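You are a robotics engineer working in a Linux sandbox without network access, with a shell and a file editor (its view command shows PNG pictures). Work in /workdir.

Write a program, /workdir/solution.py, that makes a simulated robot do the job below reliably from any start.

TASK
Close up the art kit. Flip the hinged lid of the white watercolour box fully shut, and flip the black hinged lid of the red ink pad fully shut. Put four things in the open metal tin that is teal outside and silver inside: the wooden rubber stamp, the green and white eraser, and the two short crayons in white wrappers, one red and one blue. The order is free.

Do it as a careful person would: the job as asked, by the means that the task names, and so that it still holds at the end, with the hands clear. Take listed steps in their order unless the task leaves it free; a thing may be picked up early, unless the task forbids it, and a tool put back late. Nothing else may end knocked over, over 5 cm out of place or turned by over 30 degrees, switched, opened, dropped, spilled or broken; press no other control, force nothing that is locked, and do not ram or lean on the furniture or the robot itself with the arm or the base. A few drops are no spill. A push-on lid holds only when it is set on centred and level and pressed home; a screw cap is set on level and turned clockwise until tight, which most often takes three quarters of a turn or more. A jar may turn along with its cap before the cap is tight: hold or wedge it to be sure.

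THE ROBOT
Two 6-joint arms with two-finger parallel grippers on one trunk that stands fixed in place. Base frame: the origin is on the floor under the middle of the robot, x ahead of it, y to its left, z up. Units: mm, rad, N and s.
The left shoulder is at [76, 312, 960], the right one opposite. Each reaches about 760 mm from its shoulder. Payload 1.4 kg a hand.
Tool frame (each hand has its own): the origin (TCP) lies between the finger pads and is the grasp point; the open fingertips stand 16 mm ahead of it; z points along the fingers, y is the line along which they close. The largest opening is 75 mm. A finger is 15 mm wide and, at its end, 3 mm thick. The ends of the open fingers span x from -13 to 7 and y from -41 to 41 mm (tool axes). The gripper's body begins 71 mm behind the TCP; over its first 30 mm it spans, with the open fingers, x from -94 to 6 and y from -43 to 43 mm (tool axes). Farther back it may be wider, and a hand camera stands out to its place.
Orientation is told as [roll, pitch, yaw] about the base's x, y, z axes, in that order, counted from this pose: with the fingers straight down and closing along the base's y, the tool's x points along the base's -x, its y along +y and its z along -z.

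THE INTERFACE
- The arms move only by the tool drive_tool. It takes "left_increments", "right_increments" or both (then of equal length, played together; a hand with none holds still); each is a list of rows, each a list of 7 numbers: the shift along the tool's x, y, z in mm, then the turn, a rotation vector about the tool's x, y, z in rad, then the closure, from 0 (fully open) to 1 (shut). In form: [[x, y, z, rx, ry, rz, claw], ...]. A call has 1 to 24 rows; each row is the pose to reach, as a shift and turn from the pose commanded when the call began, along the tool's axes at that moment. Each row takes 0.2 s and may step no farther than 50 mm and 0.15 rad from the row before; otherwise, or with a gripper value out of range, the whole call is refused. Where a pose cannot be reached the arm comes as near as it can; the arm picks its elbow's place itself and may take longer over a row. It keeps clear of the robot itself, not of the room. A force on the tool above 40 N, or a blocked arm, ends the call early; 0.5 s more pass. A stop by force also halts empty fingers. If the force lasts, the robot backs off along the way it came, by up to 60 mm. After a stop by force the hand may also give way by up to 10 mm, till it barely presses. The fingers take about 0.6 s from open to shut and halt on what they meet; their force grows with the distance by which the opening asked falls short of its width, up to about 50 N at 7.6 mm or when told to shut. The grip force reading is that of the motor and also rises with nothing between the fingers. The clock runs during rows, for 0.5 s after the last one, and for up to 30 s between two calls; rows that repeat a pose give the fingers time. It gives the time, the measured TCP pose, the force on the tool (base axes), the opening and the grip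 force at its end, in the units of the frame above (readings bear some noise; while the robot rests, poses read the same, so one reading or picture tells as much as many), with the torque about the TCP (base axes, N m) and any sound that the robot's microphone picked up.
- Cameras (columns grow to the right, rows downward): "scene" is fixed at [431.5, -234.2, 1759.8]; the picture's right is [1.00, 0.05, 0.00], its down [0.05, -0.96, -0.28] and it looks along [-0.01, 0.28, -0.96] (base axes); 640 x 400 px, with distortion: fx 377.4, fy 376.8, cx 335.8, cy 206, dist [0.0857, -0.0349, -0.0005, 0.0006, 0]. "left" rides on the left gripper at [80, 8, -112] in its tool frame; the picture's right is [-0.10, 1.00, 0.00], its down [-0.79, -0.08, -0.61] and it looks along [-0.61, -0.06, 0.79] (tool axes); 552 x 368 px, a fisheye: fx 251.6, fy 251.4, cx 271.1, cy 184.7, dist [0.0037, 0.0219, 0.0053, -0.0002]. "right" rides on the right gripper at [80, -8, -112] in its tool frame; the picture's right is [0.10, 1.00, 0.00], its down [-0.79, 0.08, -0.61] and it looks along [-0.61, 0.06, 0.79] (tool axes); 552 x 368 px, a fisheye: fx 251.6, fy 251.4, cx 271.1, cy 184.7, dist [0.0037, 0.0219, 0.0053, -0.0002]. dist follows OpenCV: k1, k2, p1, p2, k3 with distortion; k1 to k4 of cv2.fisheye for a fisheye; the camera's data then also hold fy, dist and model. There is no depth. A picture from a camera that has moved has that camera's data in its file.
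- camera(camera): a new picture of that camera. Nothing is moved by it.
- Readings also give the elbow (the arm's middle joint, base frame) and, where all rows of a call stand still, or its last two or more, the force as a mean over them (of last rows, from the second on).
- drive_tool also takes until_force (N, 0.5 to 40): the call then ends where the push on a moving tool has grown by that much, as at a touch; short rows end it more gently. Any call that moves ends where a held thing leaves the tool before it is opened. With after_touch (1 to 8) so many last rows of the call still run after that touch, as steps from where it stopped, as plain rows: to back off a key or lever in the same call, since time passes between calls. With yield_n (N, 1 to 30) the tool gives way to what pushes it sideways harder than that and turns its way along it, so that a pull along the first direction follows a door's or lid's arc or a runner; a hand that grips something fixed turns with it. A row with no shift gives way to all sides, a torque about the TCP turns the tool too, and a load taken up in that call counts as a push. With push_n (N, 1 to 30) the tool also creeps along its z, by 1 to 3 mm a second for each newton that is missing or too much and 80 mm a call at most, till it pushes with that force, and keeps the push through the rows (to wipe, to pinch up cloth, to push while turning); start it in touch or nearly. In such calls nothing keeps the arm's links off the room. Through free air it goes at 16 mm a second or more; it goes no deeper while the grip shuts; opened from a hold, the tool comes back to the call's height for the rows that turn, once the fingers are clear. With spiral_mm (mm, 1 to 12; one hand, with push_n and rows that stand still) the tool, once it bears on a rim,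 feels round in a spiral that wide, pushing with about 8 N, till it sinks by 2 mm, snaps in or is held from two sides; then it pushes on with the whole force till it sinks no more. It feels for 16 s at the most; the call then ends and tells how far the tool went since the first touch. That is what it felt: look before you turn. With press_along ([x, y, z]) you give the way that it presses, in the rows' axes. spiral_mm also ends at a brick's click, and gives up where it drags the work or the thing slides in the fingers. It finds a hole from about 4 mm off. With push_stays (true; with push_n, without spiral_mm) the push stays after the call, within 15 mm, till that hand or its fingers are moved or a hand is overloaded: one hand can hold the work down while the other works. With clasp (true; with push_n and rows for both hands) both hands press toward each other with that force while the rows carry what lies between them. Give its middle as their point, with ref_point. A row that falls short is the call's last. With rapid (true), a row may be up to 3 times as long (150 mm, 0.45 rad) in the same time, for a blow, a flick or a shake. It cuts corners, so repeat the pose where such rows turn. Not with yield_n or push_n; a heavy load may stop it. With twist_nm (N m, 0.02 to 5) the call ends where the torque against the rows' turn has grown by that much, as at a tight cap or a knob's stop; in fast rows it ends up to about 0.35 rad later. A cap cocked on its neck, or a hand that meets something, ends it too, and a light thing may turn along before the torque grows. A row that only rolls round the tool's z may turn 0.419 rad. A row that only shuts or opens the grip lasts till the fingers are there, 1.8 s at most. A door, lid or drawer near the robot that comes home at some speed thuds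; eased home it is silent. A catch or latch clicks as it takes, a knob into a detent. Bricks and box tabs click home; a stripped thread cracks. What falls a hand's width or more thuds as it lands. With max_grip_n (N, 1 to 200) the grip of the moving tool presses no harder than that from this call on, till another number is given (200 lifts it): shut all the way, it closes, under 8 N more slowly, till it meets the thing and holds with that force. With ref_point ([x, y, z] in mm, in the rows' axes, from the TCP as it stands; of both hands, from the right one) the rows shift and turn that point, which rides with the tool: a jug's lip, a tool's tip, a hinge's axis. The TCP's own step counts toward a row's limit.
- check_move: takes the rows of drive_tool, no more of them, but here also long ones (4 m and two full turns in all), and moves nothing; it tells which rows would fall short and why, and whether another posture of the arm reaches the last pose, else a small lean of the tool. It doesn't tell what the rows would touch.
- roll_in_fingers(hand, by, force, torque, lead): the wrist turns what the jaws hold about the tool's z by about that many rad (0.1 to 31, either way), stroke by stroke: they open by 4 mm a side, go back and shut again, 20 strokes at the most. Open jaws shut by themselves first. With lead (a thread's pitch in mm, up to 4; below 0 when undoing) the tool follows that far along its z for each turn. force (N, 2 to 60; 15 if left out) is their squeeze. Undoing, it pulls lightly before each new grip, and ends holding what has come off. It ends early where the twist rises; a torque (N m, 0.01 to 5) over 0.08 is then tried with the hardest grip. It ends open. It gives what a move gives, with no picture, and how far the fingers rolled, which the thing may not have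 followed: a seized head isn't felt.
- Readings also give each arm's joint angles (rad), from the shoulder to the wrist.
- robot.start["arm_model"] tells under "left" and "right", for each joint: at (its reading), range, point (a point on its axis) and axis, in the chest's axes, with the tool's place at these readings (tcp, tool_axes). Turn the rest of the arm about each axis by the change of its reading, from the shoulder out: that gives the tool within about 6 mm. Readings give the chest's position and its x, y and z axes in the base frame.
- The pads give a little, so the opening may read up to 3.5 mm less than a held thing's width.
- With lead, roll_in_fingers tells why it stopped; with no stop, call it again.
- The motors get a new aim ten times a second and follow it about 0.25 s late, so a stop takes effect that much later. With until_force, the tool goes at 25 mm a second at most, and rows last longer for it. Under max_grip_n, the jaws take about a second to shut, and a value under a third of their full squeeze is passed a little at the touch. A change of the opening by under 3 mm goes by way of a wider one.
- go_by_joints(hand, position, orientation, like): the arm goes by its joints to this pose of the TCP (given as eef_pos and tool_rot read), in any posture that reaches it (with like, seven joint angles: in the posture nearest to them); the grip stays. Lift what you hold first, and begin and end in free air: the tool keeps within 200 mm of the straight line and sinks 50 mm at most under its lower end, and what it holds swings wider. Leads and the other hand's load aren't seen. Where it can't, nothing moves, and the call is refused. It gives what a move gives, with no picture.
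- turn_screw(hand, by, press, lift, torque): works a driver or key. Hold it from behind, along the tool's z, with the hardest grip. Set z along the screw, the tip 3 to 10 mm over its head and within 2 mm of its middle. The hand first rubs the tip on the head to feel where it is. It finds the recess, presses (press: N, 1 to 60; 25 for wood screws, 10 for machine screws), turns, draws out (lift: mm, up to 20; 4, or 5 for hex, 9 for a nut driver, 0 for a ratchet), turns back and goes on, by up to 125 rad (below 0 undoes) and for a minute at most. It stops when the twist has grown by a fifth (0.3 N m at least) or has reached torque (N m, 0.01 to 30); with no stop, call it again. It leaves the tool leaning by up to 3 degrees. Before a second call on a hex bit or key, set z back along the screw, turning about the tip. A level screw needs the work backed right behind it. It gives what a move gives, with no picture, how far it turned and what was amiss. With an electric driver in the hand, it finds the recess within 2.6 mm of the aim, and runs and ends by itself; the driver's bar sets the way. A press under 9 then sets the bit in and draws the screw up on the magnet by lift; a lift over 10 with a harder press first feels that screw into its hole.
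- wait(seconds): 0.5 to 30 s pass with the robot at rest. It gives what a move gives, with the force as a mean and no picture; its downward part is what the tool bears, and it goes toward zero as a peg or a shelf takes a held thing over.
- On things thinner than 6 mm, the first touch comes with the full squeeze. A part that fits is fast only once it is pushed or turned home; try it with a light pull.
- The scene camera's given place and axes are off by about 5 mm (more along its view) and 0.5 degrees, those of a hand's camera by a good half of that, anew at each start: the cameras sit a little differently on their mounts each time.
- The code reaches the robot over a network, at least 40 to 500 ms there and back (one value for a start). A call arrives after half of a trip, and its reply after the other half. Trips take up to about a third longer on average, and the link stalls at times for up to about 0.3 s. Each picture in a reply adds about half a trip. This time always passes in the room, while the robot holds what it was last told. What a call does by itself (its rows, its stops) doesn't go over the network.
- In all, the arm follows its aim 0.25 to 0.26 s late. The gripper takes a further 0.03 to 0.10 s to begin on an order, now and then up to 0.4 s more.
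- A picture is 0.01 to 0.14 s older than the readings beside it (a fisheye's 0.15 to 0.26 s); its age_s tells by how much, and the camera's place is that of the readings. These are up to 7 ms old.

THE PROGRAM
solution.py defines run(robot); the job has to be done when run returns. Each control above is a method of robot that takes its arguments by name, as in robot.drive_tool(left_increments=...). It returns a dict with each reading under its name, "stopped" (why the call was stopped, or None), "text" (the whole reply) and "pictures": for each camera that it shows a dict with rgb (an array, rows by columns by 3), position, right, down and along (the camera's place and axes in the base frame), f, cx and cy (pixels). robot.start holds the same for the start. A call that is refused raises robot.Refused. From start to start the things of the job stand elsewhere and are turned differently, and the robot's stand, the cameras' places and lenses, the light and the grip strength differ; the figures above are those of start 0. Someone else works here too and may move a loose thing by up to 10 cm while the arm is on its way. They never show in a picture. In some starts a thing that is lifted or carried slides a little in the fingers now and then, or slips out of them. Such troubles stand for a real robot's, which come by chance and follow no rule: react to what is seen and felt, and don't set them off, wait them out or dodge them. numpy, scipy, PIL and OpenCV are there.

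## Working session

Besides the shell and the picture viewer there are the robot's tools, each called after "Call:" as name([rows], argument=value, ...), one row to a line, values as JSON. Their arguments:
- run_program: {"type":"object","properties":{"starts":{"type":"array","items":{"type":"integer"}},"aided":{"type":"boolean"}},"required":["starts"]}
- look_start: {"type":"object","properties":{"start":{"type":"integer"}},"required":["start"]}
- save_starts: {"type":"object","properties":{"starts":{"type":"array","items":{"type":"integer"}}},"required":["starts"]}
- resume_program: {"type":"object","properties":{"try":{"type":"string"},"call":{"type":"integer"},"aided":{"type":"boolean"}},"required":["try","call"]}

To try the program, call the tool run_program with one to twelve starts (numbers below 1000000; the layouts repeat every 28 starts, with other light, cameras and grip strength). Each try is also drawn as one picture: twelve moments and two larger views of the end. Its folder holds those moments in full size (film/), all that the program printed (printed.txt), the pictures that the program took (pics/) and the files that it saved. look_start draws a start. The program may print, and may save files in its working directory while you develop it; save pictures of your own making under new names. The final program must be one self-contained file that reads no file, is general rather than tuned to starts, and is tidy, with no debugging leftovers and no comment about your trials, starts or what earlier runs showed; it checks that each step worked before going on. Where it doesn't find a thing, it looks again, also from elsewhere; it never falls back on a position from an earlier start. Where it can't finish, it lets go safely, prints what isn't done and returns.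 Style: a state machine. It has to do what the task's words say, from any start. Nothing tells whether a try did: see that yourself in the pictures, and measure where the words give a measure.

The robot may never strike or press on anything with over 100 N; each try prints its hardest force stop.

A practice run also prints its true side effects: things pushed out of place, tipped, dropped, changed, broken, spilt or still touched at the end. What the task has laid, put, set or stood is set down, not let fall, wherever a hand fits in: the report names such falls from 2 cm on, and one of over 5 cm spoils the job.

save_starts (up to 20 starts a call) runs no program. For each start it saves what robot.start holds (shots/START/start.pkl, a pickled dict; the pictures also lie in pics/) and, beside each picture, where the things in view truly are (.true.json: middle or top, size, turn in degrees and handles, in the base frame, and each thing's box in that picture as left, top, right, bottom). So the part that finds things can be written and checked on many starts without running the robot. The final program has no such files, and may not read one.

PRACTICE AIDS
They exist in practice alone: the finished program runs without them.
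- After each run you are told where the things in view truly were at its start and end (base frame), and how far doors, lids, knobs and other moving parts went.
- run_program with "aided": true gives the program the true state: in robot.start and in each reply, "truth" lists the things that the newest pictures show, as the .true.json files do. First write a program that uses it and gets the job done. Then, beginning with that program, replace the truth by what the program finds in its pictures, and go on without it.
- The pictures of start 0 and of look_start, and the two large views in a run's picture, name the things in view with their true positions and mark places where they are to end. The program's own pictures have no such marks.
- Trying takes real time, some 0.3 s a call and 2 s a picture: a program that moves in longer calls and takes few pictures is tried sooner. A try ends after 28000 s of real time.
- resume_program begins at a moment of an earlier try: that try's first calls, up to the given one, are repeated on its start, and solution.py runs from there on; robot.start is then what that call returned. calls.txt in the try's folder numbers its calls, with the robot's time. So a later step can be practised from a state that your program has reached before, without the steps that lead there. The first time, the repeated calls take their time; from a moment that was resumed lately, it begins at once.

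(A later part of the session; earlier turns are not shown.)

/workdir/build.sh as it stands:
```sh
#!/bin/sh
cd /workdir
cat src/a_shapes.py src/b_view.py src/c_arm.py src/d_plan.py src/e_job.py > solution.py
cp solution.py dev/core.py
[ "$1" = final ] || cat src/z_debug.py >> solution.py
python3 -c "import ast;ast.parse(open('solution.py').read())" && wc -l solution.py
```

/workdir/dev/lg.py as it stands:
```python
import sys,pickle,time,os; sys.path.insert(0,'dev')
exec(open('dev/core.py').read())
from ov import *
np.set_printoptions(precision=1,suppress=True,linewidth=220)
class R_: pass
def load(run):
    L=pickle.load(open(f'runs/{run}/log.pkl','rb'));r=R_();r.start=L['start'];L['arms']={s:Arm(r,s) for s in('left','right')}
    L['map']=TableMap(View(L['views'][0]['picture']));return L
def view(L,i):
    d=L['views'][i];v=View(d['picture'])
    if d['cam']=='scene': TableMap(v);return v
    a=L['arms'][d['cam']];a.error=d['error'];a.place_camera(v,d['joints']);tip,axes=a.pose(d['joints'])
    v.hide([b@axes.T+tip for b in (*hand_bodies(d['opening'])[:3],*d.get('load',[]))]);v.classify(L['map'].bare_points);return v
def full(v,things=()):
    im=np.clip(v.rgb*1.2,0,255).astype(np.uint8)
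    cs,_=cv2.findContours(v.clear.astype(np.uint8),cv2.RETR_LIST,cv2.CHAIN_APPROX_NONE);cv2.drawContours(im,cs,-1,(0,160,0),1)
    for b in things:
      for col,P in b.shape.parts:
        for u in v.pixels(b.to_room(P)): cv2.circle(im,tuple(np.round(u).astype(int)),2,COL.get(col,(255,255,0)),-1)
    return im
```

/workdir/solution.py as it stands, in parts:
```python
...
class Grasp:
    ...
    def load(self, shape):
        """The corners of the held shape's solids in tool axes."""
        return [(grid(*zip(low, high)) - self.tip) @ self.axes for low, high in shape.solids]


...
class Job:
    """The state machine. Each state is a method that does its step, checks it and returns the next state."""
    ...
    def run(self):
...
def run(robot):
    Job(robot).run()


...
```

```bash
cd /workdir && cat src/c_arm.py src/d_plan.py
```

```text
# -------------------------------------------------------------------------------------- arms

TIP_AHEAD = 16.0
FULL_OPENING = 75.0
GRIP_FORCE = 22.0
TOOL_DOWN = np.diag([-1.0, 1.0, -1.0])
JOINT_FRICTION = np.array([3.5, 12.0, 7.0, 5.0, 6.0, 5.0]) / 1000
JOINT_SAG = np.array([0.0, 1.5, -5.0, 2.0, 0.0, 0.0]) / 1000
# The elbow stays well bent, since a stretched arm follows its commands badly.
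JOINT_MARGINS = np.array([[0.06, -0.06], [0.06, -0.06], [0.665, -0.06], [0.11, -0.11], [0.06, -0.06], [0.06, -0.06]])


class Setback(Exception):
    """A step did not go as planned."""


def attitude(yaw, pitch=0.0, roll=0.0):
    """Tool axes. Pitch below 0 points the fingers away from the camera; roll tilts the closing line."""
    return Rotation.from_euler("yxz", [pitch, roll, yaw]).as_matrix() @ TOOL_DOWN


def turn_between(axes, goal):
    return Rotation.from_matrix(goal @ axes.T).as_rotvec()


@lru_cache(maxsize=None)
def hand_bodies(opening):
    """Points on the two fingers, the gripper's body and its camera, in tool axes from between the fingertips."""
    fingers = ([], [])
    for back in np.arange(0, 79, 6):
        far_side = np.interp(back, [0, 55, 78], [-6, -54, -94])
        thickness = np.interp(back, [0, 25, 40, 60, 78], [3, 6, 12, 19, 25])
        across = np.linspace(far_side, 7, 2 + back // 20)
        for finger, side in zip(fingers, (-1, 1)):
            finger.append(grid(across, side * (opening / 2 + np.array([0, thickness])), -back))
    half_width = max(50.0, opening / 2 + 25)
    body = grid(np.linspace(-94, 9, 6), np.linspace(-half_width, half_width, 5), [-73, -100, -130])
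    camera = grid([30, 55, 75, 98], [-20, 20], [-120, -145])
    return np.vstack(fingers[0]), np.vstack(fingers[1]), body, camera


class Arm:
    """One arm. Its poses are (fingertip, tool axes) on the map, corrected for what its joints misread."""

    def __init__(self, robot, side):
        self.robot, self.side = robot, side
        start = robot.start
        model = start["arm_model"][side]
        chest, origin = np.array(start["chest axes"]).T, np.array(start["chest position"])
        self.moving = [i for i, (low, high) in enumerate(model["range"]) if high > low]
        self.home, self.limits = np.array(model["at"])[self.moving], np.array(model["range"])[self.moving]
        self.pivots = np.array(model["point"])[self.moving] @ chest.T + origin
        self.joint_axes = np.array(model["axis"])[self.moving] @ chest.T
        self.joint_axes /= np.linalg.norm(self.joint_axes, axis=1)[:, None]
        self.home_axes = chest @ np.array(model["tool_axes"]).T
        self.home_tip = chest @ model["tcp"] + origin + TIP_AHEAD * self.home_axes[:, 2]
        self.take(start)
        self.restart_from_reading()
        self.in_step, self.parked = True, False
        self.asked_opening, self.load = self.opening, []
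        camera = View(start["pictures"][side])
        tcp, axes = self.commanded
        self.camera_offset = axes.T @ (camera.position - tcp) - [0, 0, TIP_AHEAD]
        self.camera_axes = axes.T @ camera.axes
        self.error = np.zeros(9)
        self.doubt = np.diag([0.03] * 6 + [10, 10, 3]) ** 2
        self.calibrated_at = self.joints

    def take(self, reply):
        self.reply = reply
        self.joints = np.array(reply[self.side + "_joint angles"])[self.moving]
        self.opening = reply[self.side + "_opening"]

    def restart_from_reading(self):
        rotation = Rotation.from_euler("xyz", self.reply[self.side + "_tool_rot"]).as_matrix()
        self.commanded = np.array(self.reply[self.side + "_eef_pos"]), rotation @ TOOL_DOWN
        self.aim, self.lead = self.joints, np.zeros(6)

    # Kinematics

    def chain(self, joints, error):
        """Fingertip, tool axes, and each joint's pivot and axis. error: six joint offsets and a shift."""
        turns = Rotation.from_rotvec(self.joint_axes * (joints + error[:6] - self.home)[:, None]).as_matrix()
        rotation, shift, pivots, axes = np.eye(3), error[6:], [], []
        for pivot, axis, turn in zip(self.pivots, self.joint_axes, turns):
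            pivots.append(rotation @ pivot + shift)
            axes.append(rotation @ axis)
            shift, rotation = shift + rotation @ (pivot - turn @ pivot), rotation @ turn
        return rotation @ self.home_tip + shift, rotation @ self.home_axes, np.array(pivots), np.array(axes)

    def pose(self, joints=None):
        return self.chain(self.joints if joints is None else joints, self.error)[:2]

    def as_read(self, joints):
        """The TCP pose that the robot reads at these joint angles."""
        tip, axes = self.chain(joints, np.zeros(9))[:2]
        return tip - TIP_AHEAD * axes[:, 2], axes

    def solve(self, tip, axes, joints=None):
        """Joint angles for the pose; out of range, the place counts for more than the attitude."""
        joints = self.home if joints is None else joints
        low, high = (self.limits + JOINT_MARGINS).T
        for _ in range(30):
            at, now, pivots, joint_axes = self.chain(joints, self.error)
            miss = np.r_[tip - at, 60 * turn_between(now, axes)]
            jacobian = np.r_[np.cross(joint_axes, at - pivots).T, 60 * joint_axes.T]
            step = np.linalg.solve(jacobian.T @ jacobian + 30 * np.eye(6), jacobian.T @ miss)
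            jacobian[:, ((joints <= low) & (step < 0)) | ((joints >= high) & (step > 0))] = 0
            step = np.linalg.solve(jacobian.T @ jacobian + 30 * np.eye(6), jacobian.T @ miss)
            joints = np.clip(joints + step / max(1, np.abs(step).max() / 0.5), low, high)
            if np.abs(step).max() < 5e-4:
                break
        return joints

    def reaches(self, tip, axes, tilt=0.01):
        at, now = self.pose(self.solve(tip, axes))
        return np.linalg.norm(at - tip) < 2 and np.linalg.norm(turn_between(now, axes)) < tilt

    def bearing(self, point):
        """The yaw at which the arm faces the point."""
        away = np.asarray(point) - self.pivots[0]
        return np.arctan2(away[..., 1], away[..., 0])

    # Moving

    def move(self, *poses, opening=None, pace=32.0):
        """Takes the fingertip in straight lines through the poses, `pace` mm in each row."""
        if opening is not None:
            self.asked_opening = opening
        self.parked = False
        stations = [self.commanded]
        for goal_tip, goal_axes in poses:
            first, first_tip = self.aim, self.pose(self.aim)[0]
            last = self.solve(goal_tip, goal_axes)
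            last_tip = self.pose(last)[0]
            count = int(max(np.linalg.norm(last_tip - first_tip) / pace, np.abs(last - first).max() / 0.1)) + 1
            for share in np.arange(1, count + 1) / count:
                between = first + share * (last - first)
                joints = self.solve(first_tip + share * (last_tip - first_tip), self.pose(between)[1], between)
                # Each joint trails its command by its friction, so the command leads by as much.
                self.lead = np.clip(self.lead + 2 * (joints - self.aim), -JOINT_FRICTION, JOINT_FRICTION)
                self.aim = joints
                stations.append(self.as_read(joints + self.lead + JOINT_SAG))
        rows = []
        for (tcp, axes), (next_tcp, next_axes) in zip(stations, stations[1:] + stations[-1:]):
            shift, turn = next_tcp - tcp, turn_between(axes, next_axes)
            count = int(max(np.linalg.norm(shift) / 44, np.linalg.norm(turn) / 0.135)) + 1
            rows += [(tcp + share * shift, Rotation.from_rotvec(share * turn).as_matrix() @ axes)
                     for share in np.arange(1, count + 1) / count]
        for i in range(0, len(rows), 20):
            self.drive(rows[i:i + 20])

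    def drive(self, poses):
        tcp, axes = self.commanded
        claw = 1 - self.asked_opening / FULL_OPENING
        rows = [[*map(float, axes.T @ (to - tcp)), *map(float, axes.T @ turn_between(axes, facing)), claw]
                for to, facing in poses]
        try:
            self.take(self.robot.drive_tool(**{self.side + "_increments": rows}, max_grip_n=GRIP_FORCE))
            trouble = self.reply["stopped"] or ("out of reach" in self.reply["text"] and "out of reach")
        except self.robot.Refused as refusal:
            trouble = str(refusal)
        self.commanded = poses[-1]
        if trouble:
            self.restart_from_reading()
            self.in_step = False
            raise Setback(trouble)

    def set_fingers(self, opening):
        self.asked_opening = opening
        self.drive([self.commanded] * 2)

    def rise(self, height, **options):
        tip, axes = self.pose(self.aim)
        if tip[2] < height:
            self.move((np.r_[tip[:2], height], axes), **options)

    def shortfall(self):
        """How far the fingertip is above where it was sent."""
        return self.pose()[0][2] - self.pose(self.aim)[0][2]

    def touch_down(self, tip, axes):
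        """Lowers the hand until it rests on something, and tells how far above `tip` that is."""
        self.move((tip + 13 * UP, axes), pace=14)
        trailing = self.shortfall()
        if trailing < 8:
            for depth in (5, 11, 17):
                self.move((tip - depth * UP, axes), pace=6)
                if self.shortfall() > trailing + 3.5:
                    break
        return self.pose()[0][2] - tip[2]

    def park(self):
        """Goes beside the table, out of the scene camera's way."""
        if self.parked:
            return
        side = np.sign(self.pivots[0, 1])
        beside = np.array([200.0, 480 * side, 985.0]), attitude(0.87 * side, -0.17)
        for _ in range(2):
            with suppress(Setback):
                self.rise(TRAVEL_Z)
                self.move(beside, pace=36)
                break
        if not self.in_step:
            # A stop leaves the commanded pose unknown; a move by joints sets it anew.
            self.aim, self.lead = self.solve(*beside), np.zeros(6)
            tcp, axes = self.commanded = self.as_read(self.aim)
            like = np.array(self.reply[self.side + "_joint angles"])
            like[self.moving] = self.aim
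            angles = Rotation.from_matrix(axes @ TOOL_DOWN).as_euler("xyz")
            self.take(self.robot.go_by_joints(hand=self.side, position=tcp.tolist(), orientation=angles.tolist(),
                                              like=like.tolist()))
            self.in_step = True
        self.parked = True

    # Looking

    def look(self, table_map, picture=None, joints=None):
        """The hand camera's view, from where the table's pattern shows the camera to be."""
        if picture is None:
            picture, joints = self.robot.camera(camera=self.side)["pictures"][self.side], self.joints
        view = View(picture)
        self.place_camera(view, joints)
        tip, axes = self.pose(joints)
        view.hide([body @ axes.T + tip for body in (*hand_bodies(self.opening)[:3], *self.load)])
        travel = np.linalg.norm(joints - self.calibrated_at)
        before = self.error
        doubt = self.doubt + np.diag([0.002 + 0.008 * travel] * 6 + [0.5 + 1.5 * travel] * 3) ** 2
        for reach, tolerance in ((24, 5.0), (5, 2.5), (3, 2.0)):
            places, shifts = table_map.matches(view, reach)
            fit = len(places) >= 10 and self.fit_error(view, joints, places, shifts, before, doubt, tolerance)
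            self.error = fit[0] if fit else before
            self.place_camera(view, joints)
            if not fit:
                break
        else:
            self.doubt, self.calibrated_at = fit[1], joints
        view.classify(table_map.bare_points)
        return view

    def place_camera(self, view, joints):
        tip, axes = self.pose(joints)
        view.position, view.axes = tip + axes @ self.camera_offset, axes @ self.camera_axes

    def fit_error(self, view, joints, places, shifts, before, doubt, tolerance):
        """The arm's error and its covariance that best explain the patches' shifts; None if too few agree."""
        pivots, joint_axes = self.chain(joints, self.error)[2:]
        motion = np.concatenate([np.cross(joint_axes, places[:, None] - pivots),
                                 np.tile(np.eye(3), (len(places), 1, 1))], axis=1)
        rays = (places - view.position)[:, None]
        effect = (motion - rays * motion[..., 2:] / rays[..., 2:])[..., :2].transpose(0, 2, 1)
        shifts = shifts + effect @ (self.error - before)
        belief = np.linalg.inv(doubt)

        def estimate(weights):
            information = belief + np.einsum("n,nij,nik->jk", weights, effect, effect)
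            change = np.linalg.solve(information, np.einsum("n,nij,ni->j", weights, effect, shifts))
            return change, np.linalg.norm(shifts - effect @ change, axis=1), information

        random = np.random.default_rng(0)
        trials = [estimate(1.0 * (random.permutation(len(places)) < 3)) for _ in range(150)]
        change, misses, information = max(trials, key=lambda trial: (trial[1] < tolerance).sum())
        for _ in range(5):
            change, misses, information = estimate(0.25 / (1 + (1.5 * misses / tolerance) ** 2) ** 2)
        if (misses < tolerance).sum() >= max(10, 0.25 * len(places)):
            return before + change, np.linalg.inv(information)
        return None


# ---------------------------------------------------------------------------------- planning

TRAVEL_Z = TABLE_Z + 118
TIN_FLOOR, TIN_INSIDE = 4.0, np.array([113.0, 96.0])
SHUT_HEIGHT = 20.0


@dataclass
class Grasp:
    """A hand pose on a thing, in the thing's own frame, and how wide the fingers open round it."""
    tip: np.ndarray
    axes: np.ndarray
    opening: float

    def on(self, thing):
        return thing.to_room(self.tip), turned(self.axes.T, thing.yaw).T

    def hand(self):
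        return np.vstack(hand_bodies(self.opening)) @ self.axes.T + self.tip

    def load(self, shape):
        """The corners of the held shape's solids in tool axes."""
        return [(grid(*zip(low, high)) - self.tip) @ self.axes for low, high in shape.solids]


def clearance(points, obstacles):
    """How near each set of points comes to the obstacles, up to 30 mm."""
    nearest = np.full(points.shape[:-2], 30.0)
    for thing in obstacles:
        if np.linalg.norm(points[..., :2] - thing.foot[:2], axis=-1).min() < 190:
            nearest = np.minimum(nearest, thing.distance(points))
    return nearest


def twist(arm, tip, axes):
    """How far the wrist must roll from facing outward."""
    return np.abs((np.arctan2(-axes[..., 1, 0], -axes[..., 0, 0]) - arm.bearing(tip) + np.pi) % (2 * np.pi) - np.pi)


def plan_grasp(arm, thing, tin_place, obstacles):
    """The handiest grasp that clears the obstacles and lets the arm set the thing in the tin."""
    grip, options = thing.shape.grip, []
    for turn, pitch, roll, shift, gap in product(range(grip.turns), (-10, -20, -30, 2, 15),
                                                 (0, -8, 8, -15, 15, -22, 22), grip.shifts, (28, 16)):
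        axes = attitude(2 * np.pi * turn / grip.turns, np.radians(pitch), np.radians(roll))
        grasp = Grasp([shift, 0, grip.middle] + axes @ [0.3 * grip.depth, 0, grip.depth], axes, grip.width + gap)
        wrist = twist(arm, *grasp.on(thing))
        if wrist < 2.1:
            hand = grasp.hand()
            lift = max(0.0, -hand[:, 2].min()) * UP
            grasp.tip = grasp.tip + lift
            room = clearance(thing.to_room(hand + lift), obstacles)
            change = np.linalg.norm(turn_between(arm.pose()[1], grasp.on(thing)[1]))
            cost = (abs(pitch + 10) / 20 + abs(roll) / 7 + abs(shift) / 12 + (28 - gap) / 12
                    + 0.6 * wrist + 0.6 * min(change, 1) + 0.6 * max(0, 13 - room))
            if room > 1.5:
                options.append((cost, grasp))
    best, least, leans = None, np.inf, []
    for cost, grasp in sorted(options, key=lambda option: option[0]):
        if cost >= least or (best and len(leans) > 5):
            break
        tip, axes = grasp.on(thing)
        if any(np.allclose(grasp.axes[2], lean) for lean in leans):
            continue
        if arm.reaches(tip, axes) and arm.reaches(tip + 50 * UP, axes, 0.05):
            leans.append(grasp.axes[2])
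            place, room = plan_setting(arm, thing.shape, grasp, tin_place, obstacles)
            cost += 0.5 * max(0, 12 - room)
            if place and cost < least:
                best, least = grasp, cost
    return best


def plan_setting(arm, shape, grasp, tin_place, obstacles):
    """A free place on the tin's floor for the held shape, on the arm's own side, and the room around it."""
    low, high = np.array(shape.solids)[:, 0].min(0), np.array(shape.solids)[:, 1].max(0)
    hand = Grasp(grasp.tip, grasp.axes, shape.grip.width + 14).hand()
    load = outline(high[0], high[1], 2, 8)
    points = np.vstack([hand[hand[:, 2] < 85], load, grid([low[0], high[0]], [low[1], high[1]], 2)])
    feet = tin_place.to_room(grid(np.linspace(-75, 75, 11), np.linspace(-60, 60, 9), TIN_FLOOR))
    distance = np.linalg.norm(feet[:, :2] - arm.pivots[0, :2], axis=1)
    options = []
    for yaw in tin_place.yaw + np.radians(np.arange(0, 360, 22.5)):
        wrist = twist(arm, feet, turned(grasp.axes.T, yaw).T)
        if wrist.min() < 2.0:
            room = clearance(feet[:, None] + turned(points, yaw), obstacles)
            costs = 0.6 * np.maximum(0, 15 - room) + distance / 60 + 0.5 * wrist
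            options += [(costs[i], Placed(shape, feet[i], yaw), room[i]) for i in np.flatnonzero(room > 4)]
    too_far = {}
    for _, place, room in sorted(options, key=lambda option: option[0]):
        tip, axes = grasp.on(place)
        reach = np.linalg.norm(tip[:2] - arm.pivots[0, :2])
        if reach < too_far.get(place.yaw, np.inf):
            if arm.reaches(tip, axes, 0.04) and arm.reaches(np.r_[tip[:2], TRAVEL_Z], axes, 0.3):
                return place, room
            too_far[place.yaw] = reach - 8
    return None, 0.0


def plan_view(arm, point, tin_place):
    """A pose above a point in the tin from which the camera looks in past the walls."""
    def cost(pose):
        camera = tin_place.to_own(pose[0] + pose[1] @ arm.camera_offset)
        outside = (np.abs(camera[:2]) - TIN_INSIDE).max()
        return max(outside, 15) + 10 * np.linalg.norm(turn_between(arm.pose()[1], pose[1]))

    tip = np.r_[point[:2], TRAVEL_Z]
    turns = np.linspace(-1.8, 1.8, 7)
    return min((arm.pose(arm.solve(tip, attitude(arm.bearing(tip) + turn))) for turn in turns), key=cost)


def plan_sweep(arm, box, obstacles):
    """Fingertip places that start behind the lid and follow it down, and the tool axes for them."""
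    lid, options = box.shape.lid, []
    angles = np.radians([92, 78, 64, 50, 36, 22, 10, 0])
    ahead = lid.radius * np.cos(angles) - 12 * np.sin(angles)
    heights = 8 + lid.radius * np.sin(angles) + 12 * np.cos(angles)
    hand = np.vstack(hand_bodies(0))
    for shift, behind, turn, pitch in product((0, -15, 15, -30, 30), (38, 46, 54), range(0, 360, 30), (-20, -10, -30)):
        path = box.to_room(np.c_[np.full(9, shift), lid.hinge - np.r_[-behind, ahead], np.r_[heights[0], heights]])
        axes = attitude(box.yaw + np.radians(turn), np.radians(pitch))
        wrist = twist(arm, path[-1], axes)
        if wrist < 1.7:
            swept = path[:, None] + hand @ axes.T
            room = min(clearance(swept, obstacles).min(), box.distance(swept[0]))
            cost = abs(shift) / 15 + abs(pitch + 20) / 15 + wrist + behind / 50 + 0.6 * max(0, 14 - room)
            options.append((cost, path, axes))
    for _, path, axes in sorted(options, key=lambda option: option[0]):
        if all(arm.reaches(tip, axes, 0.05) for tip in (path[0] + 30 * UP, path[-1])):
            return path, axes
    return None
```

```bash
cd /workdir && cat src/e_job.py src/z_debug.py
```

```text
# ------------------------------------------------------------------------------ state machine

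MAX_ATTEMPTS = 6
MAX_SETBACKS = 14
SEARCH_POINTS = np.array([(420, 30), (420, 230), (420, 440), (570, 420), (570, 230), (540, 30)])


class Job:
    """The state machine. Each state is a method that does its step, checks it and returns the next state."""

    def __init__(self, robot):
        self.robot = robot
        self.arms = [Arm(robot, "left"), Arm(robot, "right")]
        self.map = None
        self.known, self.doubted = {}, {}
        self.shut, self.pushed, self.turned_back = set(), set(), set()
        self.attempts, self.setbacks = dict.fromkeys(JOBS, 0), 0
        self.name = self.arm = self.grasp = self.sweep = self.target = None

    def run(self):
        state = self.survey
        while state:
            try:
                state = state()
            except (Setback, self.robot.Refused) as setback:
                print(f"{self.name}: {setback}")
                self.setbacks += 1
                state = self.recover if self.setbacks <= MAX_SETBACKS else self.finish

    # What is known

    def in_tin(self, name):
        if name not in self.known or TIN not in self.known:
            return False
        return bool(np.all(np.abs(self.known[TIN].to_own(self.known[name].foot)[:2]) < TIN_INSIDE))

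    def is_done(self, name):
        return name in self.shut if name in SHUT_SHAPES else self.in_tin(name)

    def missing(self):
        needed = [self.name] if self.name in SHUT_SHAPES else [TIN, self.name]
        return [name for name in needed if name not in self.known]

    def obstacles(self):
        return [thing for name, thing in self.known.items() if name != self.name]

    def note(self, name, place):
        """Notes where a thing is; what lies in the tin moves with it."""
        if name == TIN and TIN in self.known:
            before = self.known[TIN]
            turn = (place.yaw - before.yaw + np.pi / 2) % np.pi - np.pi / 2
            for thing in [self.known[other] for other in JOBS if self.in_tin(other)]:
                thing.foot, thing.yaw = place.foot + turned(thing.foot - before.foot, turn), thing.yaw + turn
        self.known[name] = place

    def surfaces(self, name, step):
        """The spots on which the named thing may rest, surface by surface."""
        table = grid(*(np.arange(low, high, step) for low, high in WORK_AREA), TABLE_Z)
        raised = []
        for base in (TIN, *SHUT_SHAPES) if name in LOOSE_THINGS else ():
            if base in self.known:
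                corner = np.r_[TIN_INSIDE, TIN_FLOOR] if base == TIN else self.known[base].shape.solids[0][1]
                covered = np.all(np.abs(self.known[base].to_own(table)[:, :2]) < corner[:2], axis=1)
                raised.append(table[covered] + corner[2] * UP)
                table = table[~covered]
        return [table, *raised]

    def sight(self, view, name, around=None, radius=180, loyalty=0.02):
        """Where the view shows the thing, or None. Its last known place wins by `loyalty` in a near tie."""
        last, fits = self.known.get(name), []
        stay = last and last.shape in SHAPES[name] and view.refine(last.shape, np.r_[last.foot, last.yaw])
        if stay and stay.score > PERFECT:
            return stay
        for shape in SHAPES[name]:
            for spots in self.surfaces(name, shape.step):
                if around is not None:
                    spots = spots[np.linalg.norm(spots[:, :2] - around[:2], axis=1) < radius]
                fits += view.search(shape, spots)
        best = max(filter(None, [stay, *fits]), key=lambda fit: fit.score + loyalty * (fit is stay), default=None)
        return best if best and best.score >= FOUND else None

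    def read_scene(self, view):
        """Brings what is known up to date with a scene picture."""
        for name in (TIN, *JOBS):
            place = self.sight(view, name)
            if place and name in self.doubted and np.linalg.norm(place.foot - self.doubted[name]) < 20:
                place = None
            if name != TIN and self.is_done(name):
                # Things in the tin are hard to see from afar, so only a clear sight undoes a job.
                if place and place.score > SURE:
                    self.shut.discard(name)
                    self.note(name, place)
            elif place:
                self.note(name, place)
            elif name not in self.pushed:
                self.known.pop(name, None)

    def plan(self):
        thing = self.known[self.name]
        if self.name in SHUT_SHAPES:
            self.sweep = plan_sweep(self.arm, thing, self.obstacles())
            return self.sweep is not None
        self.grasp = plan_grasp(self.arm, thing, self.known[TIN], self.obstacles())
        return self.grasp is not None

    def check_place(self, view):
        """Finds the job's thing in a hand picture and plans anew; tells whether it is about where it was."""
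        before = self.known[self.name]
        after = self.sight(view, self.name, before.foot)
        if after is None and self.name not in self.pushed:
            self.doubted[self.name] = before.foot
            raise Setback("not where it was thought to be")
        after = self.known[self.name] = after or before
        shift, turn = np.linalg.norm(after.foot - before.foot), after.yaw - before.yaw
        if after.shape is before.shape and shift < 5 and np.cos(turn) > 0.995:
            return True
        if not self.plan():
            raise Setback("cannot be reached as it lies")
        return shift < 15 and np.cos(turn) ** 2 > 0.9

    def look_from(self, tip, axes, opening=None):
        self.arm.rise(TRAVEL_Z - 10)
        self.arm.move((tip, axes), opening=opening)
        return self.arm.look(self.map)

    def look_at(self, point, axes, opening=None):
        """Backs the hand off from the point along the fingers, to travel height, and looks."""
        return self.look_from(point - axes[:, 2] * (point[2] - TRAVEL_Z) / axes[2, 2], axes, opening)

    def holds(self):
        return abs(self.arm.opening - self.known[self.name].shape.grip.width) < 5.5

    def let_go(self, opening):
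        """Takes the weight of the hand off the thing, opens the fingers and draws them out."""
        tip, axes = self.arm.pose(self.arm.aim)
        self.arm.move((tip + self.arm.shortfall() * UP, axes), pace=6)
        self.arm.set_fingers(opening)
        self.arm.load = []
        self.arm.rise(self.arm.pose()[0][2] + 35, pace=12)

    # States

    def survey(self):
        """With the arms out of the way, finds everything in the scene picture and takes up the next job."""
        for arm in self.arms:
            arm.park()
        view = View(self.robot.camera(camera="scene")["pictures"]["scene"])
        first, self.map = self.map is None, TableMap(view)
        if first:
            for arm in self.arms:
                arm.look(self.map, self.robot.start["pictures"][arm.side], arm.calibrated_at)
        self.read_scene(view)
        left = [name for name in JOBS if not self.is_done(name) and self.attempts[name] < MAX_ATTEMPTS]
        if not left:
            return self.finish
        self.name = min(left, key=lambda name: self.attempts[name] // 3)
        self.attempts[self.name] += 1
        return self.search if self.missing() else self.choose

    def search(self):
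        """Looks into the tin and over the table with the hand cameras for what the scene picture misses."""
        for self.arm in self.arms[::-1] if self.arm is self.arms[1] else self.arms:
            side = np.sign(self.arm.pivots[0, 1])
            points = np.c_[SEARCH_POINTS * [1, side], np.full(len(SEARCH_POINTS), TRAVEL_Z + 30)]
            poses = [(point, attitude(self.arm.bearing(point), -0.2)) for point in points]
            if self.name in LOOSE_THINGS and TIN in self.known:
                inside = self.known[TIN].foot + grid([-35, 35], 45 * side, 0)
                poses[:0] = [plan_view(self.arm, point, self.known[TIN]) for point in inside]
            for tip, axes in poses:
                view = self.look_from(tip, axes, FULL_OPENING)
                for name in self.missing():
                    place = self.sight(view, name, tip, radius=260)
                    if place and place.score > SURE:
                        self.note(name, place)
                        self.doubted.pop(name, None)
                if not self.missing():
                    self.arm.park()
                    return self.survey if self.is_done(self.name) else self.choose
            self.arm.park()
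        self.attempts[self.name] += 2
        raise Setback("not seen")

    def choose(self):
        """Gives the job to the nearer arm that can do it."""
        foot = self.known[self.name].foot
        for self.arm in sorted(self.arms, key=lambda arm: np.linalg.norm(foot[:2] - arm.pivots[0, :2])):
            if self.plan():
                return self.view_box if self.name in SHUT_SHAPES else self.view_thing
        self.doubted[self.name] = foot
        raise Setback("out of both arms' reach")

    def view_box(self):
        """Looks at the open box from close by, until it is where the last look had it."""
        for _ in range(3):
            if self.check_place(self.look_at(self.known[self.name].foot, self.sweep[1], 0)):
                return self.flip_lid
        raise Setback("does not stay in place")

    def flip_lid(self):
        """Pushes the lid along its arc with the shut fingers and presses it home."""
        path, axes = self.sweep
        self.pushed.add(self.name)
        self.arm.move((np.r_[path[0, :2], TRAVEL_Z], axes), (path[0] + 25 * UP, axes), pace=20)
        self.arm.move((path[0], axes), pace=10)
        if self.arm.shortfall() > 9:
            raise Setback("the fingers did not get behind the lid")
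        self.arm.move(*[(tip, axes) for tip in path[1:-2]], pace=8)
        height = self.arm.touch_down(path[-1], axes)
        self.arm.rise(path[-1, 2] + 30, pace=12)
        if abs(height) > 9:
            raise Setback(f"the fingers came to rest {height:.0f} mm from the shut lid's height")
        return self.check_lid

    def check_lid(self):
        """A shut lid hides all the colour in the box."""
        box = self.known[self.name]
        view = self.look_at(box.foot, self.sweep[1])
        shut = Placed(SHUT_SHAPES[self.name], box.foot, box.yaw)
        half_x, half_y, _ = shut.shape.solids[0][1]
        tray = box.to_room(grid(np.linspace(8 - half_x, half_x - 8, 20), np.linspace(5 - half_y, half_y - 5, 12), 12))
        if np.mean(view.read(view.colours["vivid"], tray) > 0.6) > 0.08:
            raise Setback("its colours still show")
        self.known[self.name] = shut
        self.shut.add(self.name)
        return self.survey

    def view_thing(self):
        """Looks at the thing from travel height and again from just above, until both looks agree."""
        for _ in range(4):
            tip, axes = self.grasp.on(self.known[self.name])
            if not self.check_place(self.look_at(tip, axes, self.grasp.opening)):
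                continue
            if self.in_tin(self.name):
                return self.survey
            tip, axes = self.grasp.on(self.known[self.name])
            self.arm.move((np.r_[tip[:2], TRAVEL_Z], axes), (tip + 55 * UP, axes), opening=self.grasp.opening, pace=22)
            if self.check_place(self.arm.look(self.map)):
                if np.linalg.norm(turn_between(axes, self.grasp.on(self.known[self.name])[1])) < 0.35:
                    return self.grip
        raise Setback("does not stay in place")

    def grip(self):
        """Lowers the fingers round the thing, shuts them and lifts it."""
        thing = self.known[self.name]
        tip, axes = self.grasp.on(thing)
        self.arm.move((tip + 42 * UP, axes), opening=self.grasp.opening, pace=14)
        if thing.shape.grip.depth < thing.shape.grip.middle:
            self.arm.move((tip, axes), pace=10)
            height = self.arm.shortfall()
        else:
            height = self.arm.touch_down(tip, axes)
        if height > 9:
            raise Setback("the fingers met something on their way down")
        self.arm.load = self.grasp.load(thing.shape)
        self.arm.set_fingers(0)
        if not self.holds():
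            raise Setback(f"the fingers shut to {self.arm.opening:.0f} mm")
        self.arm.rise(tip[2] + 25, pace=10)
        self.arm.rise(TRAVEL_Z, pace=18)
        if not self.holds():
            raise Setback("slipped from the fingers")
        return self.carry

    def carry(self):
        """Takes the thing over a free place in the tin, and makes sure that the tin is still there."""
        tin_place = self.known[TIN]
        self.target, _ = plan_setting(self.arm, self.known[self.name].shape, self.grasp, tin_place, self.obstacles())
        if self.target is None:
            raise Setback("no free place in the tin")
        tip, axes = self.grasp.on(self.target)
        self.arm.move((np.r_[tip[:2], TRAVEL_Z], axes), pace=22)
        if not self.holds():
            raise Setback("slipped from the fingers")
        if not self.arm.look(self.map).shows_rim(tin_place) and self.name not in self.turned_back:
            self.turned_back.add(self.name)
            raise Setback("the tin seems to have moved")
        return self.set_down

    def set_down(self):
        """Lowers the thing onto the tin's floor and lets go."""
        tip, axes = self.grasp.on(self.target)
        self.arm.move((np.r_[tip[:2], TRAVEL_Z], axes), (tip + 40 * UP, axes), pace=16)
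        if self.arm.shortfall() > 10 or self.arm.touch_down(tip, axes) > 22:
            raise Setback("met something on the way into the tin")
        self.known[self.name] = self.target
        self.let_go(self.target.shape.grip.width + 14)
        return self.check_tin

    def check_tin(self):
        """Sees that the thing lies in the tin."""
        view = self.look_from(*plan_view(self.arm, self.target.foot, self.known[TIN]), FULL_OPENING)
        place = self.sight(view, self.name, self.target.foot, loyalty=0.05)
        if place is None:
            del self.known[self.name]
            raise Setback("not seen in the tin")
        self.note(self.name, place)
        return self.survey

    def recover(self):
        """After a setback: sets down what is still held where it was taken from, and starts afresh."""
        if self.arm and self.arm.load and self.arm.opening > 2.5:
            tip, axes = self.grasp.on(self.known[self.name])
            if np.linalg.norm(self.arm.pose()[0][:2] - tip[:2]) > 20:
                self.arm.rise(TRAVEL_Z, pace=18)
                self.arm.move((np.r_[tip[:2], TRAVEL_Z], axes), pace=22)
            self.arm.touch_down(tip, axes)
            self.let_go(min(max(self.grasp.opening, self.arm.opening + 10), FULL_OPENING))
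        for arm in self.arms:
            arm.load = []
        return self.survey if self.setbacks < MAX_SETBACKS else self.finish

    def finish(self):
        for name in JOBS:
            if not self.is_done(name):
                print(f"Not done: the {name} is not", "shut." if name in SHUT_SHAPES else "in the tin.")
        if all(map(self.is_done, JOBS)):
            print("Both lids are shut and all four things are in the tin.")
        return None


def run(robot):
    Job(robot).run()


# ---- development logging
import pickle as _pk, time as _time, traceback as _tb
np.set_printoptions(precision=1, suppress=True, linewidth=200)
_LOG = {"views": [], "finds": [], "replies": []}
_TN = {TIN: 'pencil tin', PAINT_BOX: 'box of watercolours', INK_PAD: 'ink pad', STAMP: 'rubber stamp', ERASER: 'eraser', BLUE_CRAYON: 'crayon', RED_CRAYON: 'crayon'}
_S = {"truth": [], "job": None, "inl": None, "n": 0}


class _Robot:
    def __init__(s, r): s.r = r; s.start = r.start; s.Refused = r.Refused
    def __getattr__(s, k):
        f = getattr(s.r, k)
        def g(**kw):
            o = f(**kw); _S["n"] += 1
            if o.get("truth") and k == "camera": _S["truth"] = o["truth"]
            _LOG["replies"].append((k, kw, {a: b for a, b in o.items() if a != "pictures"}))
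            for l in o["text"].split("\n"):
                if "heard" in l: print("   ", l)
            return o
        return g


def _wrap(cls, name):
    def deco(w):
        f = getattr(cls, name)
        def g(*a, **k): return w(f, *a, **k)
        g.__name__ = name
        setattr(cls, name, g)
    return deco


@_wrap(Arm, "fit_error")
def _(f, s, view, joints, places, shifts, *a):
    o = f(s, view, joints, places, shifts, *a)
    _S["inl"] = (len(places), round(float(np.median(np.linalg.norm(shifts, axis=1))), 1), bool(o))
    return o


@_wrap(Arm, "look")
def _(f, s, m, picture=None, joints=None):
    q = s.joints if joints is None else joints
    p0, R0 = s.pose(q); _S["inl"] = None; e0 = s.error
    v = f(s, m, picture, joints); p1, R1 = s.pose(q)
    pa, Ra = s.pose(s.aim)
    print(f"  look#{_S['n']} {s.side[0]} tip {p1} moved {p1 - p0} {np.degrees(turn_between(R0, R1))} servo {s.pose()[0] - pa} {_S['inl']}", "" if e0 is not s.error else "NOT CALIBRATED")
    _LOG["views"].append(dict(cam=s.side, picture=v.picture, position=v.position, axes=v.axes, joints=q, error=s.error, e0=e0, opening=s.opening, load=s.load, truth=_S["truth"], n=_S["n"], name=_S["job"].name, state=_S.get("state")))
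    return v


@_wrap(TableMap, "__init__")
def _(f, s, v):
    f(s, v)
    _LOG["views"].append(dict(cam="scene", picture=v.picture, position=v.position, axes=v.axes, truth=_S["truth"], n=_S["n"], name=_S["job"].name, state="survey"))


@_wrap(View, "refine")
def _(f, s, *a, **k):
    o = f(s, *a, **k)
    _S["best"] = max(_S.get("best", 0), o.score); _S["last"] = o.score
    return o


@_wrap(Job, "sight")
def _(f, s, view, name, *a, **kw):
    _S["best"] = 0; old = s.known.get(name)
    k = f(s, view, name, *a, **kw); t = ""
    hand = view.picture["model"] == "fisheye"
    if k:
        c = [x for x in _S["truth"] if x["name"] == _TN[name] and "centre" in x]
        if c:
            c = min(c, key=lambda x: np.linalg.norm(x["centre"][:2] - k.foot[:2]))
            t = f"true-diff {k.foot[:2] - c['centre'][:2]} {(np.degrees(k.yaw) - c['yaw'] + 180) % 360 - 180:.0f} tilt {c.get('tilt')}"
        if name == INK_PAD: t += f" flipped {view.refine(k.shape, np.r_[k.foot, k.yaw + np.pi]).score:.2f}"
        _LOG["finds"].append((len(_LOG["views"]) - 1, name, SHAPES[name].index(k.shape), k.foot, k.yaw, k.score))
        if hand or old is None or np.linalg.norm(old.foot - k.foot) > 5 and not (name != TIN and s.is_done(name) and k.score < 0.8):
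            print(f"    v{len(_LOG['views']) - 1} {name}/{SHAPES[name].index(k.shape)} {k.score:.2f} (best {_S['best']:.2f} stay {_S['last']:.2f}) {k.foot} {np.degrees(k.yaw):.0f} {t}")
    elif hand or name == TIN or not s.is_done(name):
        print(f"    v{len(_LOG['views']) - 1} {name} NOT FOUND {_S['best']:.2f}")
    return k


@_wrap(View, "shows_rim")
def _(f, s, t):
    o = f(s, t)
    if not o: print(f"    v{len(_LOG['views']) - 1} RIM NOT SEEN")
    return o


@_wrap(Arm, "touch_down")
def _(f, s, tip, axes):
    o = f(s, tip, axes); print(f"  touch {o:.1f} short {s.shortfall():.1f} xy {s.pose()[0][:2] - tip[:2]} F {s.reply[s.side + '_ft_force']}"); return o


@_wrap(Arm, "set_fingers")
def _(f, s, o):
    f(s, o); print(f"  fingers {o} -> {s.opening} {s.reply[s.side + '_grip_force']} N z {s.pose()[0][2]:.1f}")


for _n in "survey search choose view_box flip_lid check_lid view_thing grip carry set_down check_tin recover finish".split():
    if hasattr(Job, _n):
        @_wrap(Job, _n)
        def _(f, s, _n=_n):
            _S["job"] = s; _S["state"] = _n
            x = f"open {s.arm.opening}" if _n in ("carry", "set_down") else ""
            if _n == "grip": x = f"{np.degrees(Rotation.from_matrix(s.grasp.on(s.known[s.name])[1] @ TOOL_DOWN).as_euler('yxz'))} {s.grasp.tip} {s.grasp.opening}"
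            print(f"[{_S['n']}] t={max(a.reply['t'] for a in s.arms):.0f} cpu={_time.process_time():.0f} {_n} {s.name} {x}")
            return f(s)

_run = run


def run(robot):
    try:
        _run(_Robot(robot))
    except Exception:
        print(_tb.format_exc())
    _LOG["start"] = robot.start
    print(" " * 2600)
    _pk.dump(_LOG, open("log.pkl", "wb"))
```

```bash
cd /workdir && ls runs && ls runs/010_start5 && sed -n 1,400p runs/010_start5/calls.txt | sed -n '100,175p' | cut -c1-160 && cat dev/sm.py
```

```text
003_start0
004_start0
005_start0
006_start1
006_start4
007_start0
008_start0
009_start0
009_start3
010_start15
010_start3
010_start5
010_start7
011_start5
calls.txt
film
film.png
log.pkl
pics
printed.txt
solution.py
100 230.7 s drive_tool
101 232.2 s drive_tool
102 233.2 s drive_tool
103 235.7 s drive_tool
104 237.4 s drive_tool
105 240.2 s drive_tool
106 241.3 s drive_tool
107 245.2 s drive_tool
108 246.1 s go_by_joints
109 246.3 s camera
110 255.4 s drive_tool
111 259.1 s drive_tool
112 259.2 s camera
113 263.7 s drive_tool
114 263.8 s camera
115 267.1 s drive_tool
116 268.5 s drive_tool
117 270.2 s drive_tool
118 271.3 s drive_tool
119 273.8 s drive_tool
120 275.4 s drive_tool
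121 277.3 s drive_tool
122 282.2 s drive_tool
123 282.4 s camera
124 285.7 s drive_tool
125 287.0 s drive_tool
126 288.5 s drive_tool
127 289.6 s drive_tool
128 290.9 s drive_tool
129 292.1 s drive_tool
130 293.9 s drive_tool
131 295.2 s drive_tool
132 297.9 s drive_tool
133 298.1 s camera
134 300.1 s drive_tool
135 304.9 s drive_tool
136 305.0 s camera
137 313.0 s drive_tool
138 313.2 s camera
139 318.6 s drive_tool
140 318.8 s camera
141 324.3 s drive_tool
142 324.5 s camera
143 328.9 s drive_tool
144 329.1 s camera
145 335.2 s drive_tool
146 342.2 s drive_tool
147 343.0 s drive_tool
148 343.2 s camera
149 348.9 s drive_tool
150 349.1 s camera
151 353.1 s drive_tool
152 354.6 s drive_tool
153 356.3 s drive_tool
154 357.6 s drive_tool
155 360.3 s drive_tool
156 362.0 s drive_tool
157 363.8 s drive_tool
158 368.6 s drive_tool
159 368.8 s camera
160 371.0 s drive_tool
161 375.3 s drive_tool
162 377.8 s drive_tool
163 379.3 s drive_tool
164 380.6 s drive_tool
165 381.6 s drive_tool
166 382.9 s drive_tool
167 384.6 s drive_tool
168 386.3 s drive_tool
169 391.0 s drive_tool
170 392.3 s drive_tool
171 392.4 s camera
172 402.9 s drive_tool
173 403.7 s drive_tool
174 403.9 s camera
175 409.7 s drive_tool
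# sm.py run... : short digest of printed logs
import sys,re,glob
for r in sys.argv[1:]:
  for f in sorted(glob.glob(f'runs/{r}*/printed.txt')):
    print('==',f.split('/')[1]);o=[]
    for l in open(f):
        l=l.rstrip()
        if l.startswith('....'): continue
        m=re.match(r'\[(\d+)\] t=(\d+) cpu=(\d+) (\w+) (.*)',l)
        if m:
            st=m[4]
            if st=='choose': print(' '.join(o));o=[f'{m[5].strip()[:6]}@{m[1]}:']
            elif st in('search','recover'): o.append(st.upper()+f'@{m[1]}')
            elif st=='finish': o.append(f'END t={m[2]} cpu={m[3]}')
            elif st=='grip': o.append('g'+re.sub(r'\s+',' ',m[5][m[5].index('['):].split(']')[0]).replace('. ',' ').replace('[ ','[')+']')
            continue
        m=re.match(r'\s+v(\d+) (.*)/(\d) ([\d.]+) .*?(true-diff \[(.*?)\].*)?$',l)
        if m:
            if len(o)>0: o.append(f'{m[2][:3]}{m[3] if m[3]!="0" else ""} {m[4][1:] if m[4][0]=="0" else 1}'+(f'({",".join(str(round(float(x))) for x in m[6].split())})' if m[6] else '')+(' fl'+l.split('flipped ')[1][1:] if 'flipped' in l else ''))
            continue
        m=re.match(r'\s+look#\d+ . tip \[.*?\] moved \[(.*?)\] \[.*?\] servo \[(.*?)\] (.*)',l)
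        if m:
            mv=sum(float(x)**2 for x in m[1].split())**.5;sv=sum(float(x)**2 for x in m[2].split())**.5
            if 'NOT' in m[3]: o.append('UNCAL')
            elif o and (mv>13 or sv>6): o.append(f'<mv{mv:.0f} sv{sv:.0f}>')
            continue
        m=re.match(r'\s+touch (\S+)',l)
        if m: o.append('T'+m[1]);continue
        m=re.match(r'\s+fingers 0 -> (\S+)',l)
        if m: o.append('w'+m[1]);continue
        if l.strip().startswith('fingers'): continue
        o.append('{'+l.strip().replace('heard: ','')[:150]+'}')
    print(' '.join(o))
```

```bash
cd /workdir && grep -v "^ *$" runs/010_start5/printed.txt | cut -c1-220 | sed -n '1,260p' | grep -n "^\[\|:" | cut -c1-170 | tail -80
```

```text
22:[14] t=37 cpu=14 set_down stamp open 21.3
25:[21] t=48 cpu=14 check_tin stamp 
28:[24] t=54 cpu=15 survey stamp 
30:[26] t=60 cpu=20 choose paint box 
31:[26] t=60 cpu=21 view_box paint box 
34:[28] t=69 cpu=22 flip_lid paint box 
35:    heard: thud
37:[34] t=84 cpu=23 check_lid paint box 
39:[37] t=87 cpu=23 survey paint box 
41:[40] t=92 cpu=28 choose blue crayon 
42:[40] t=92 cpu=29 view_thing blue crayon 
47:[44] t=107 cpu=34 grip blue crayon [-20.    0.   88.3] [-0.2  0.   2.4] 36
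50:[50] t=120 cpu=34 carry blue crayon open 6.9
51:    heard: thud
52:blue crayon: stopped in row 13 (left hand): the held thing left the tool; the commanded pose is now the measured one
53:[51] t=123 cpu=34 recover blue crayon 
54:[51] t=123 cpu=34 survey blue crayon 
57:[55] t=128 cpu=39 choose blue crayon 
58:[55] t=128 cpu=40 view_thing blue crayon 
63:[59] t=141 cpu=44 grip blue crayon [-20.    0.   47.1] [11.8  0.   2.4] 36
66:[65] t=154 cpu=44 carry blue crayon open 6.9
69:[67] t=158 cpu=46 set_down blue crayon open 6.9
72:[73] t=169 cpu=46 check_tin blue crayon 
75:[76] t=173 cpu=47 survey blue crayon 
77:[79] t=180 cpu=51 choose ink pad 
78:[79] t=180 cpu=52 view_box ink pad 
81:[81] t=189 cpu=54 flip_lid ink pad 
82:    heard: thud
84:[88] t=205 cpu=54 check_lid ink pad 
86:[91] t=208 cpu=55 survey ink pad 
88:[94] t=213 cpu=58 choose eraser 
89:[94] t=213 cpu=60 view_thing eraser 
94:[98] t=226 cpu=63 grip eraser [-20.    8.  -55.4] [-0.4 -0.9  6.3] 50
97:eraser: stopped in row 6 (right hand): the held thing left the tool; the commanded pose is now the measured one
98:[105] t=240 cpu=63 recover eraser 
99:[105] t=240 cpu=63 survey eraser 
102:[109] t=246 cpu=66 choose eraser 
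103:[109] t=246 cpu=67 view_thing eraser 
108:[114] t=264 cpu=72 grip eraser [-30.    0.   96.9] [-1.4  0.   3.5] 50
111:[121] t=277 cpu=72 carry eraser open 21.3
114:[123] t=282 cpu=73 set_down eraser open 21.3
117:[130] t=294 cpu=73 check_tin eraser 
120:[133] t=298 cpu=74 survey eraser 
122:[136] t=305 cpu=77 search red crayon 
131:[145] t=335 cpu=88 choose red crayon 
132:[145] t=335 cpu=90 view_thing red crayon 
137:[150] t=349 cpu=96 grip red crayon [-30.    0.   46.7] [1.  0.  3.5] 36
140:[157] t=364 cpu=96 carry red crayon open 6.6
143:red crayon: the tin is no longer where it was
144:[159] t=369 cpu=98 recover red crayon 
147:[167] t=385 cpu=98 survey red crayon 
148:[171] t=392 cpu=102 choose red crayon 
149:[171] t=392 cpu=104 view_thing red crayon 
154:[176] t=410 cpu=110 grip red crayon [-30.    0.   47.2] [1.  0.  3.5] 36
157:[183] t=425 cpu=110 carry red crayon open 6.9
160:red crayon: the tin is no longer where it was
161:[185] t=430 cpu=112 recover red crayon 
164:[193] t=446 cpu=112 survey red crayon 
165:[197] t=454 cpu=116 choose red crayon 
166:[197] t=454 cpu=118 view_thing red crayon 
171:[202] t=472 cpu=125 grip red crayon [-30.    0.   47.1] [1.  0.  3.5] 36
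174:[209] t=487 cpu=126 carry red crayon open 6.6
177:red crayon: the tin is no longer where it was
178:[211] t=492 cpu=127 recover red crayon 
181:[219] t=508 cpu=127 survey red crayon 
182:[223] t=516 cpu=130 choose red crayon 
183:[223] t=516 cpu=132 view_thing red crayon 
188:[228] t=532 cpu=137 grip red crayon [-30.    0.   47.2] [1.  0.  3.5] 36
191:[235] t=546 cpu=137 carry red crayon open 6.6
194:red crayon: the tin is no longer where it was
195:[237] t=551 cpu=139 recover red crayon 
198:[245] t=567 cpu=139 survey red crayon 
199:[249] t=575 cpu=143 choose red crayon 
200:[249] t=575 cpu=146 view_thing red crayon 
205:[254] t=593 cpu=153 grip red crayon [-30.   0.  47.] [1.  0.  3.5] 36
208:red crayon: the fingers shut to 0 mm
209:[259] t=605 cpu=153 recover red crayon 
210:[259] t=605 cpu=153 survey red crayon 
212:[263] t=613 cpu=157 finish red crayon 
213:Not done: the red crayon is not in the tin.
```

```bash
cd /workdir && cat > dev/mkresume.py <<'E'
# mkresume.py run 'python setup code using job' : solution.py that can be resumed in the middle of that run
import sys,pickle,subprocess
subprocess.run(['./build.sh'])
L=pickle.load(open(f'runs/{sys.argv[1]}/log.pkl','rb'))['start']
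keep={k:L[k] for k in ('arm_model','chest axes','chest position')}
open('solution.py','a').write(f'''

_KEEP={keep!r}
def _run(robot):
    st=dict(robot.start); st.update(_KEEP)
    st["pictures"]={{c:robot.camera(camera=c)["pictures"][c] for c in ("left","right","scene")}}
    robot.start=st
    job=Job(robot)
    for a in job.arms: a.in_step=False
    {sys.argv[2]}
    job.run()
''')
E
python3 dev/mkresume.py 010_start5 'job.shut={PAINT_BOX,INK_PAD}; job.attempts.update({STAMP:9,ERASER:9,BLUE_CRAYON:9})' && tail -12 solution.py | cut -c1-300; cat dev/vf.py
```

```text
1265 solution.py
    _pk.dump(_LOG, open("log.pkl", "wb"))


_KEEP={'arm_model': {'left': {'at': [-0.60441, 0.10263, 0.0, 1.79263, 1.24861, 1.58354, -0.60301], 'range': [[-2.58309, 3.01942], [-1.53589, 2.05949], [0.0, 0.0], [0.03491, 3.05433], [-1.53589, 1.53589], [0.03491, 3.10669], [-2.05949, 2.05949]], 'point': [[60.0, 300.0, -40.9], [76.5, 311.3, 0.0], [7
def _run(robot):
    st=dict(robot.start); st.update(_KEEP)
    st["pictures"]={c:robot.camera(camera=c)["pictures"][c] for c in ("left","right","scene")}
    robot.start=st
    job=Job(robot)
    for a in job.arms: a.in_step=False
    job.shut={PAINT_BOX,INK_PAD}; job.attempts.update({STAMP:9,ERASER:9,BLUE_CRAYON:9})
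    job.run()
# vf.py run view-indices... : full views with the finds drawn, and crops
from lg import *
L=load(sys.argv[1]);ims=[]
for i in map(int,sys.argv[2:]):
    v=view(L,i);F=[Placed(SHAPES[n][k],f,y,s) for (j,n,k,f,y,s) in L['finds'] if j==i]
    d=L['views'][i];print(i,d['state'],d['name'],[(round(b.score,2),parts(v,b)) for b in F])
    im=cv2.resize(full(v),(552,368))
    c=crop(v,F[-1],out=368) if F else np.zeros((368,368,3),np.uint8)
    ims.append(np.hstack([im,c]))
tile(ims,2,'dev/m1.png')
```

Call:
resume_program(try="010_start5", call=136, aided=true)

```text
start 5: the program ran to its end; ended at 428 s after 60 calls; force stops 0; side effects: eraser tipped; picture: runs/012_start5/film.png
truly, at the start (base frame, mm): paint box lid middle [629.0, 270.0, 792.0], turned to 95.0 degrees (shut 0.0, open 180.0); ink pad lid middle [630.0, -258.0, 793.0], turned to 100.1 degrees (shut 0.0, open 180.0); rubber stamp middle [476.0, 193.0, 784.0], turned -29.0 degrees; tin top [587.0, 16.0, 754.0], turned -96.0 degrees; eraser middle [627.0, -199.0, 756.0], turned 124.0 degrees; crayon middle [495.0, 463.0, 754.0], turned -92.0 degrees; crayon middle [452.0, -258.0, 754.0], turned 47.0 degrees; pencil tin middle [587.0, 16.0, 778.0], turned -96.0 degrees; box of watercolours middle [586.0, 270.0, 756.0], turned -90.0 degrees
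truly, at the end (base frame, mm): paint box lid middle [588.0, 270.0, 764.0], turned to -0.0 degrees (shut 0.0, open 180.0); ink pad lid middle [632.0, -309.0, 764.0], turned to -0.0 degrees (shut 0.0, open 180.0); rubber stamp middle [548.0, 79.0, 788.0], turned -51.0 degrees; tin top [587.0, 16.0, 754.0], turned -96.0 degrees; eraser middle [575.0, 22.0, 760.0], turned -163.0 degrees; crayon middle [549.0, -17.0, 758.0], turned 152.0 degrees; crayon middle [549.0, -40.0, 763.0], turned 16.0 degrees
truly, parts that move: paint box lid turns from 0 (shut) to 180 (open) degrees: 95 at the start, -0 to 95 on the way, -0 at the end; ink pad lid turns from 0 (shut) to 180 (open) degrees: 100.1 at the start, -0 to 100.1 on the way, -0 at the end; swatch book cover turns from 0 (shut) to 185 (open) degrees: -0 at the start, -0 to -0 on the way, -0 at the end
```

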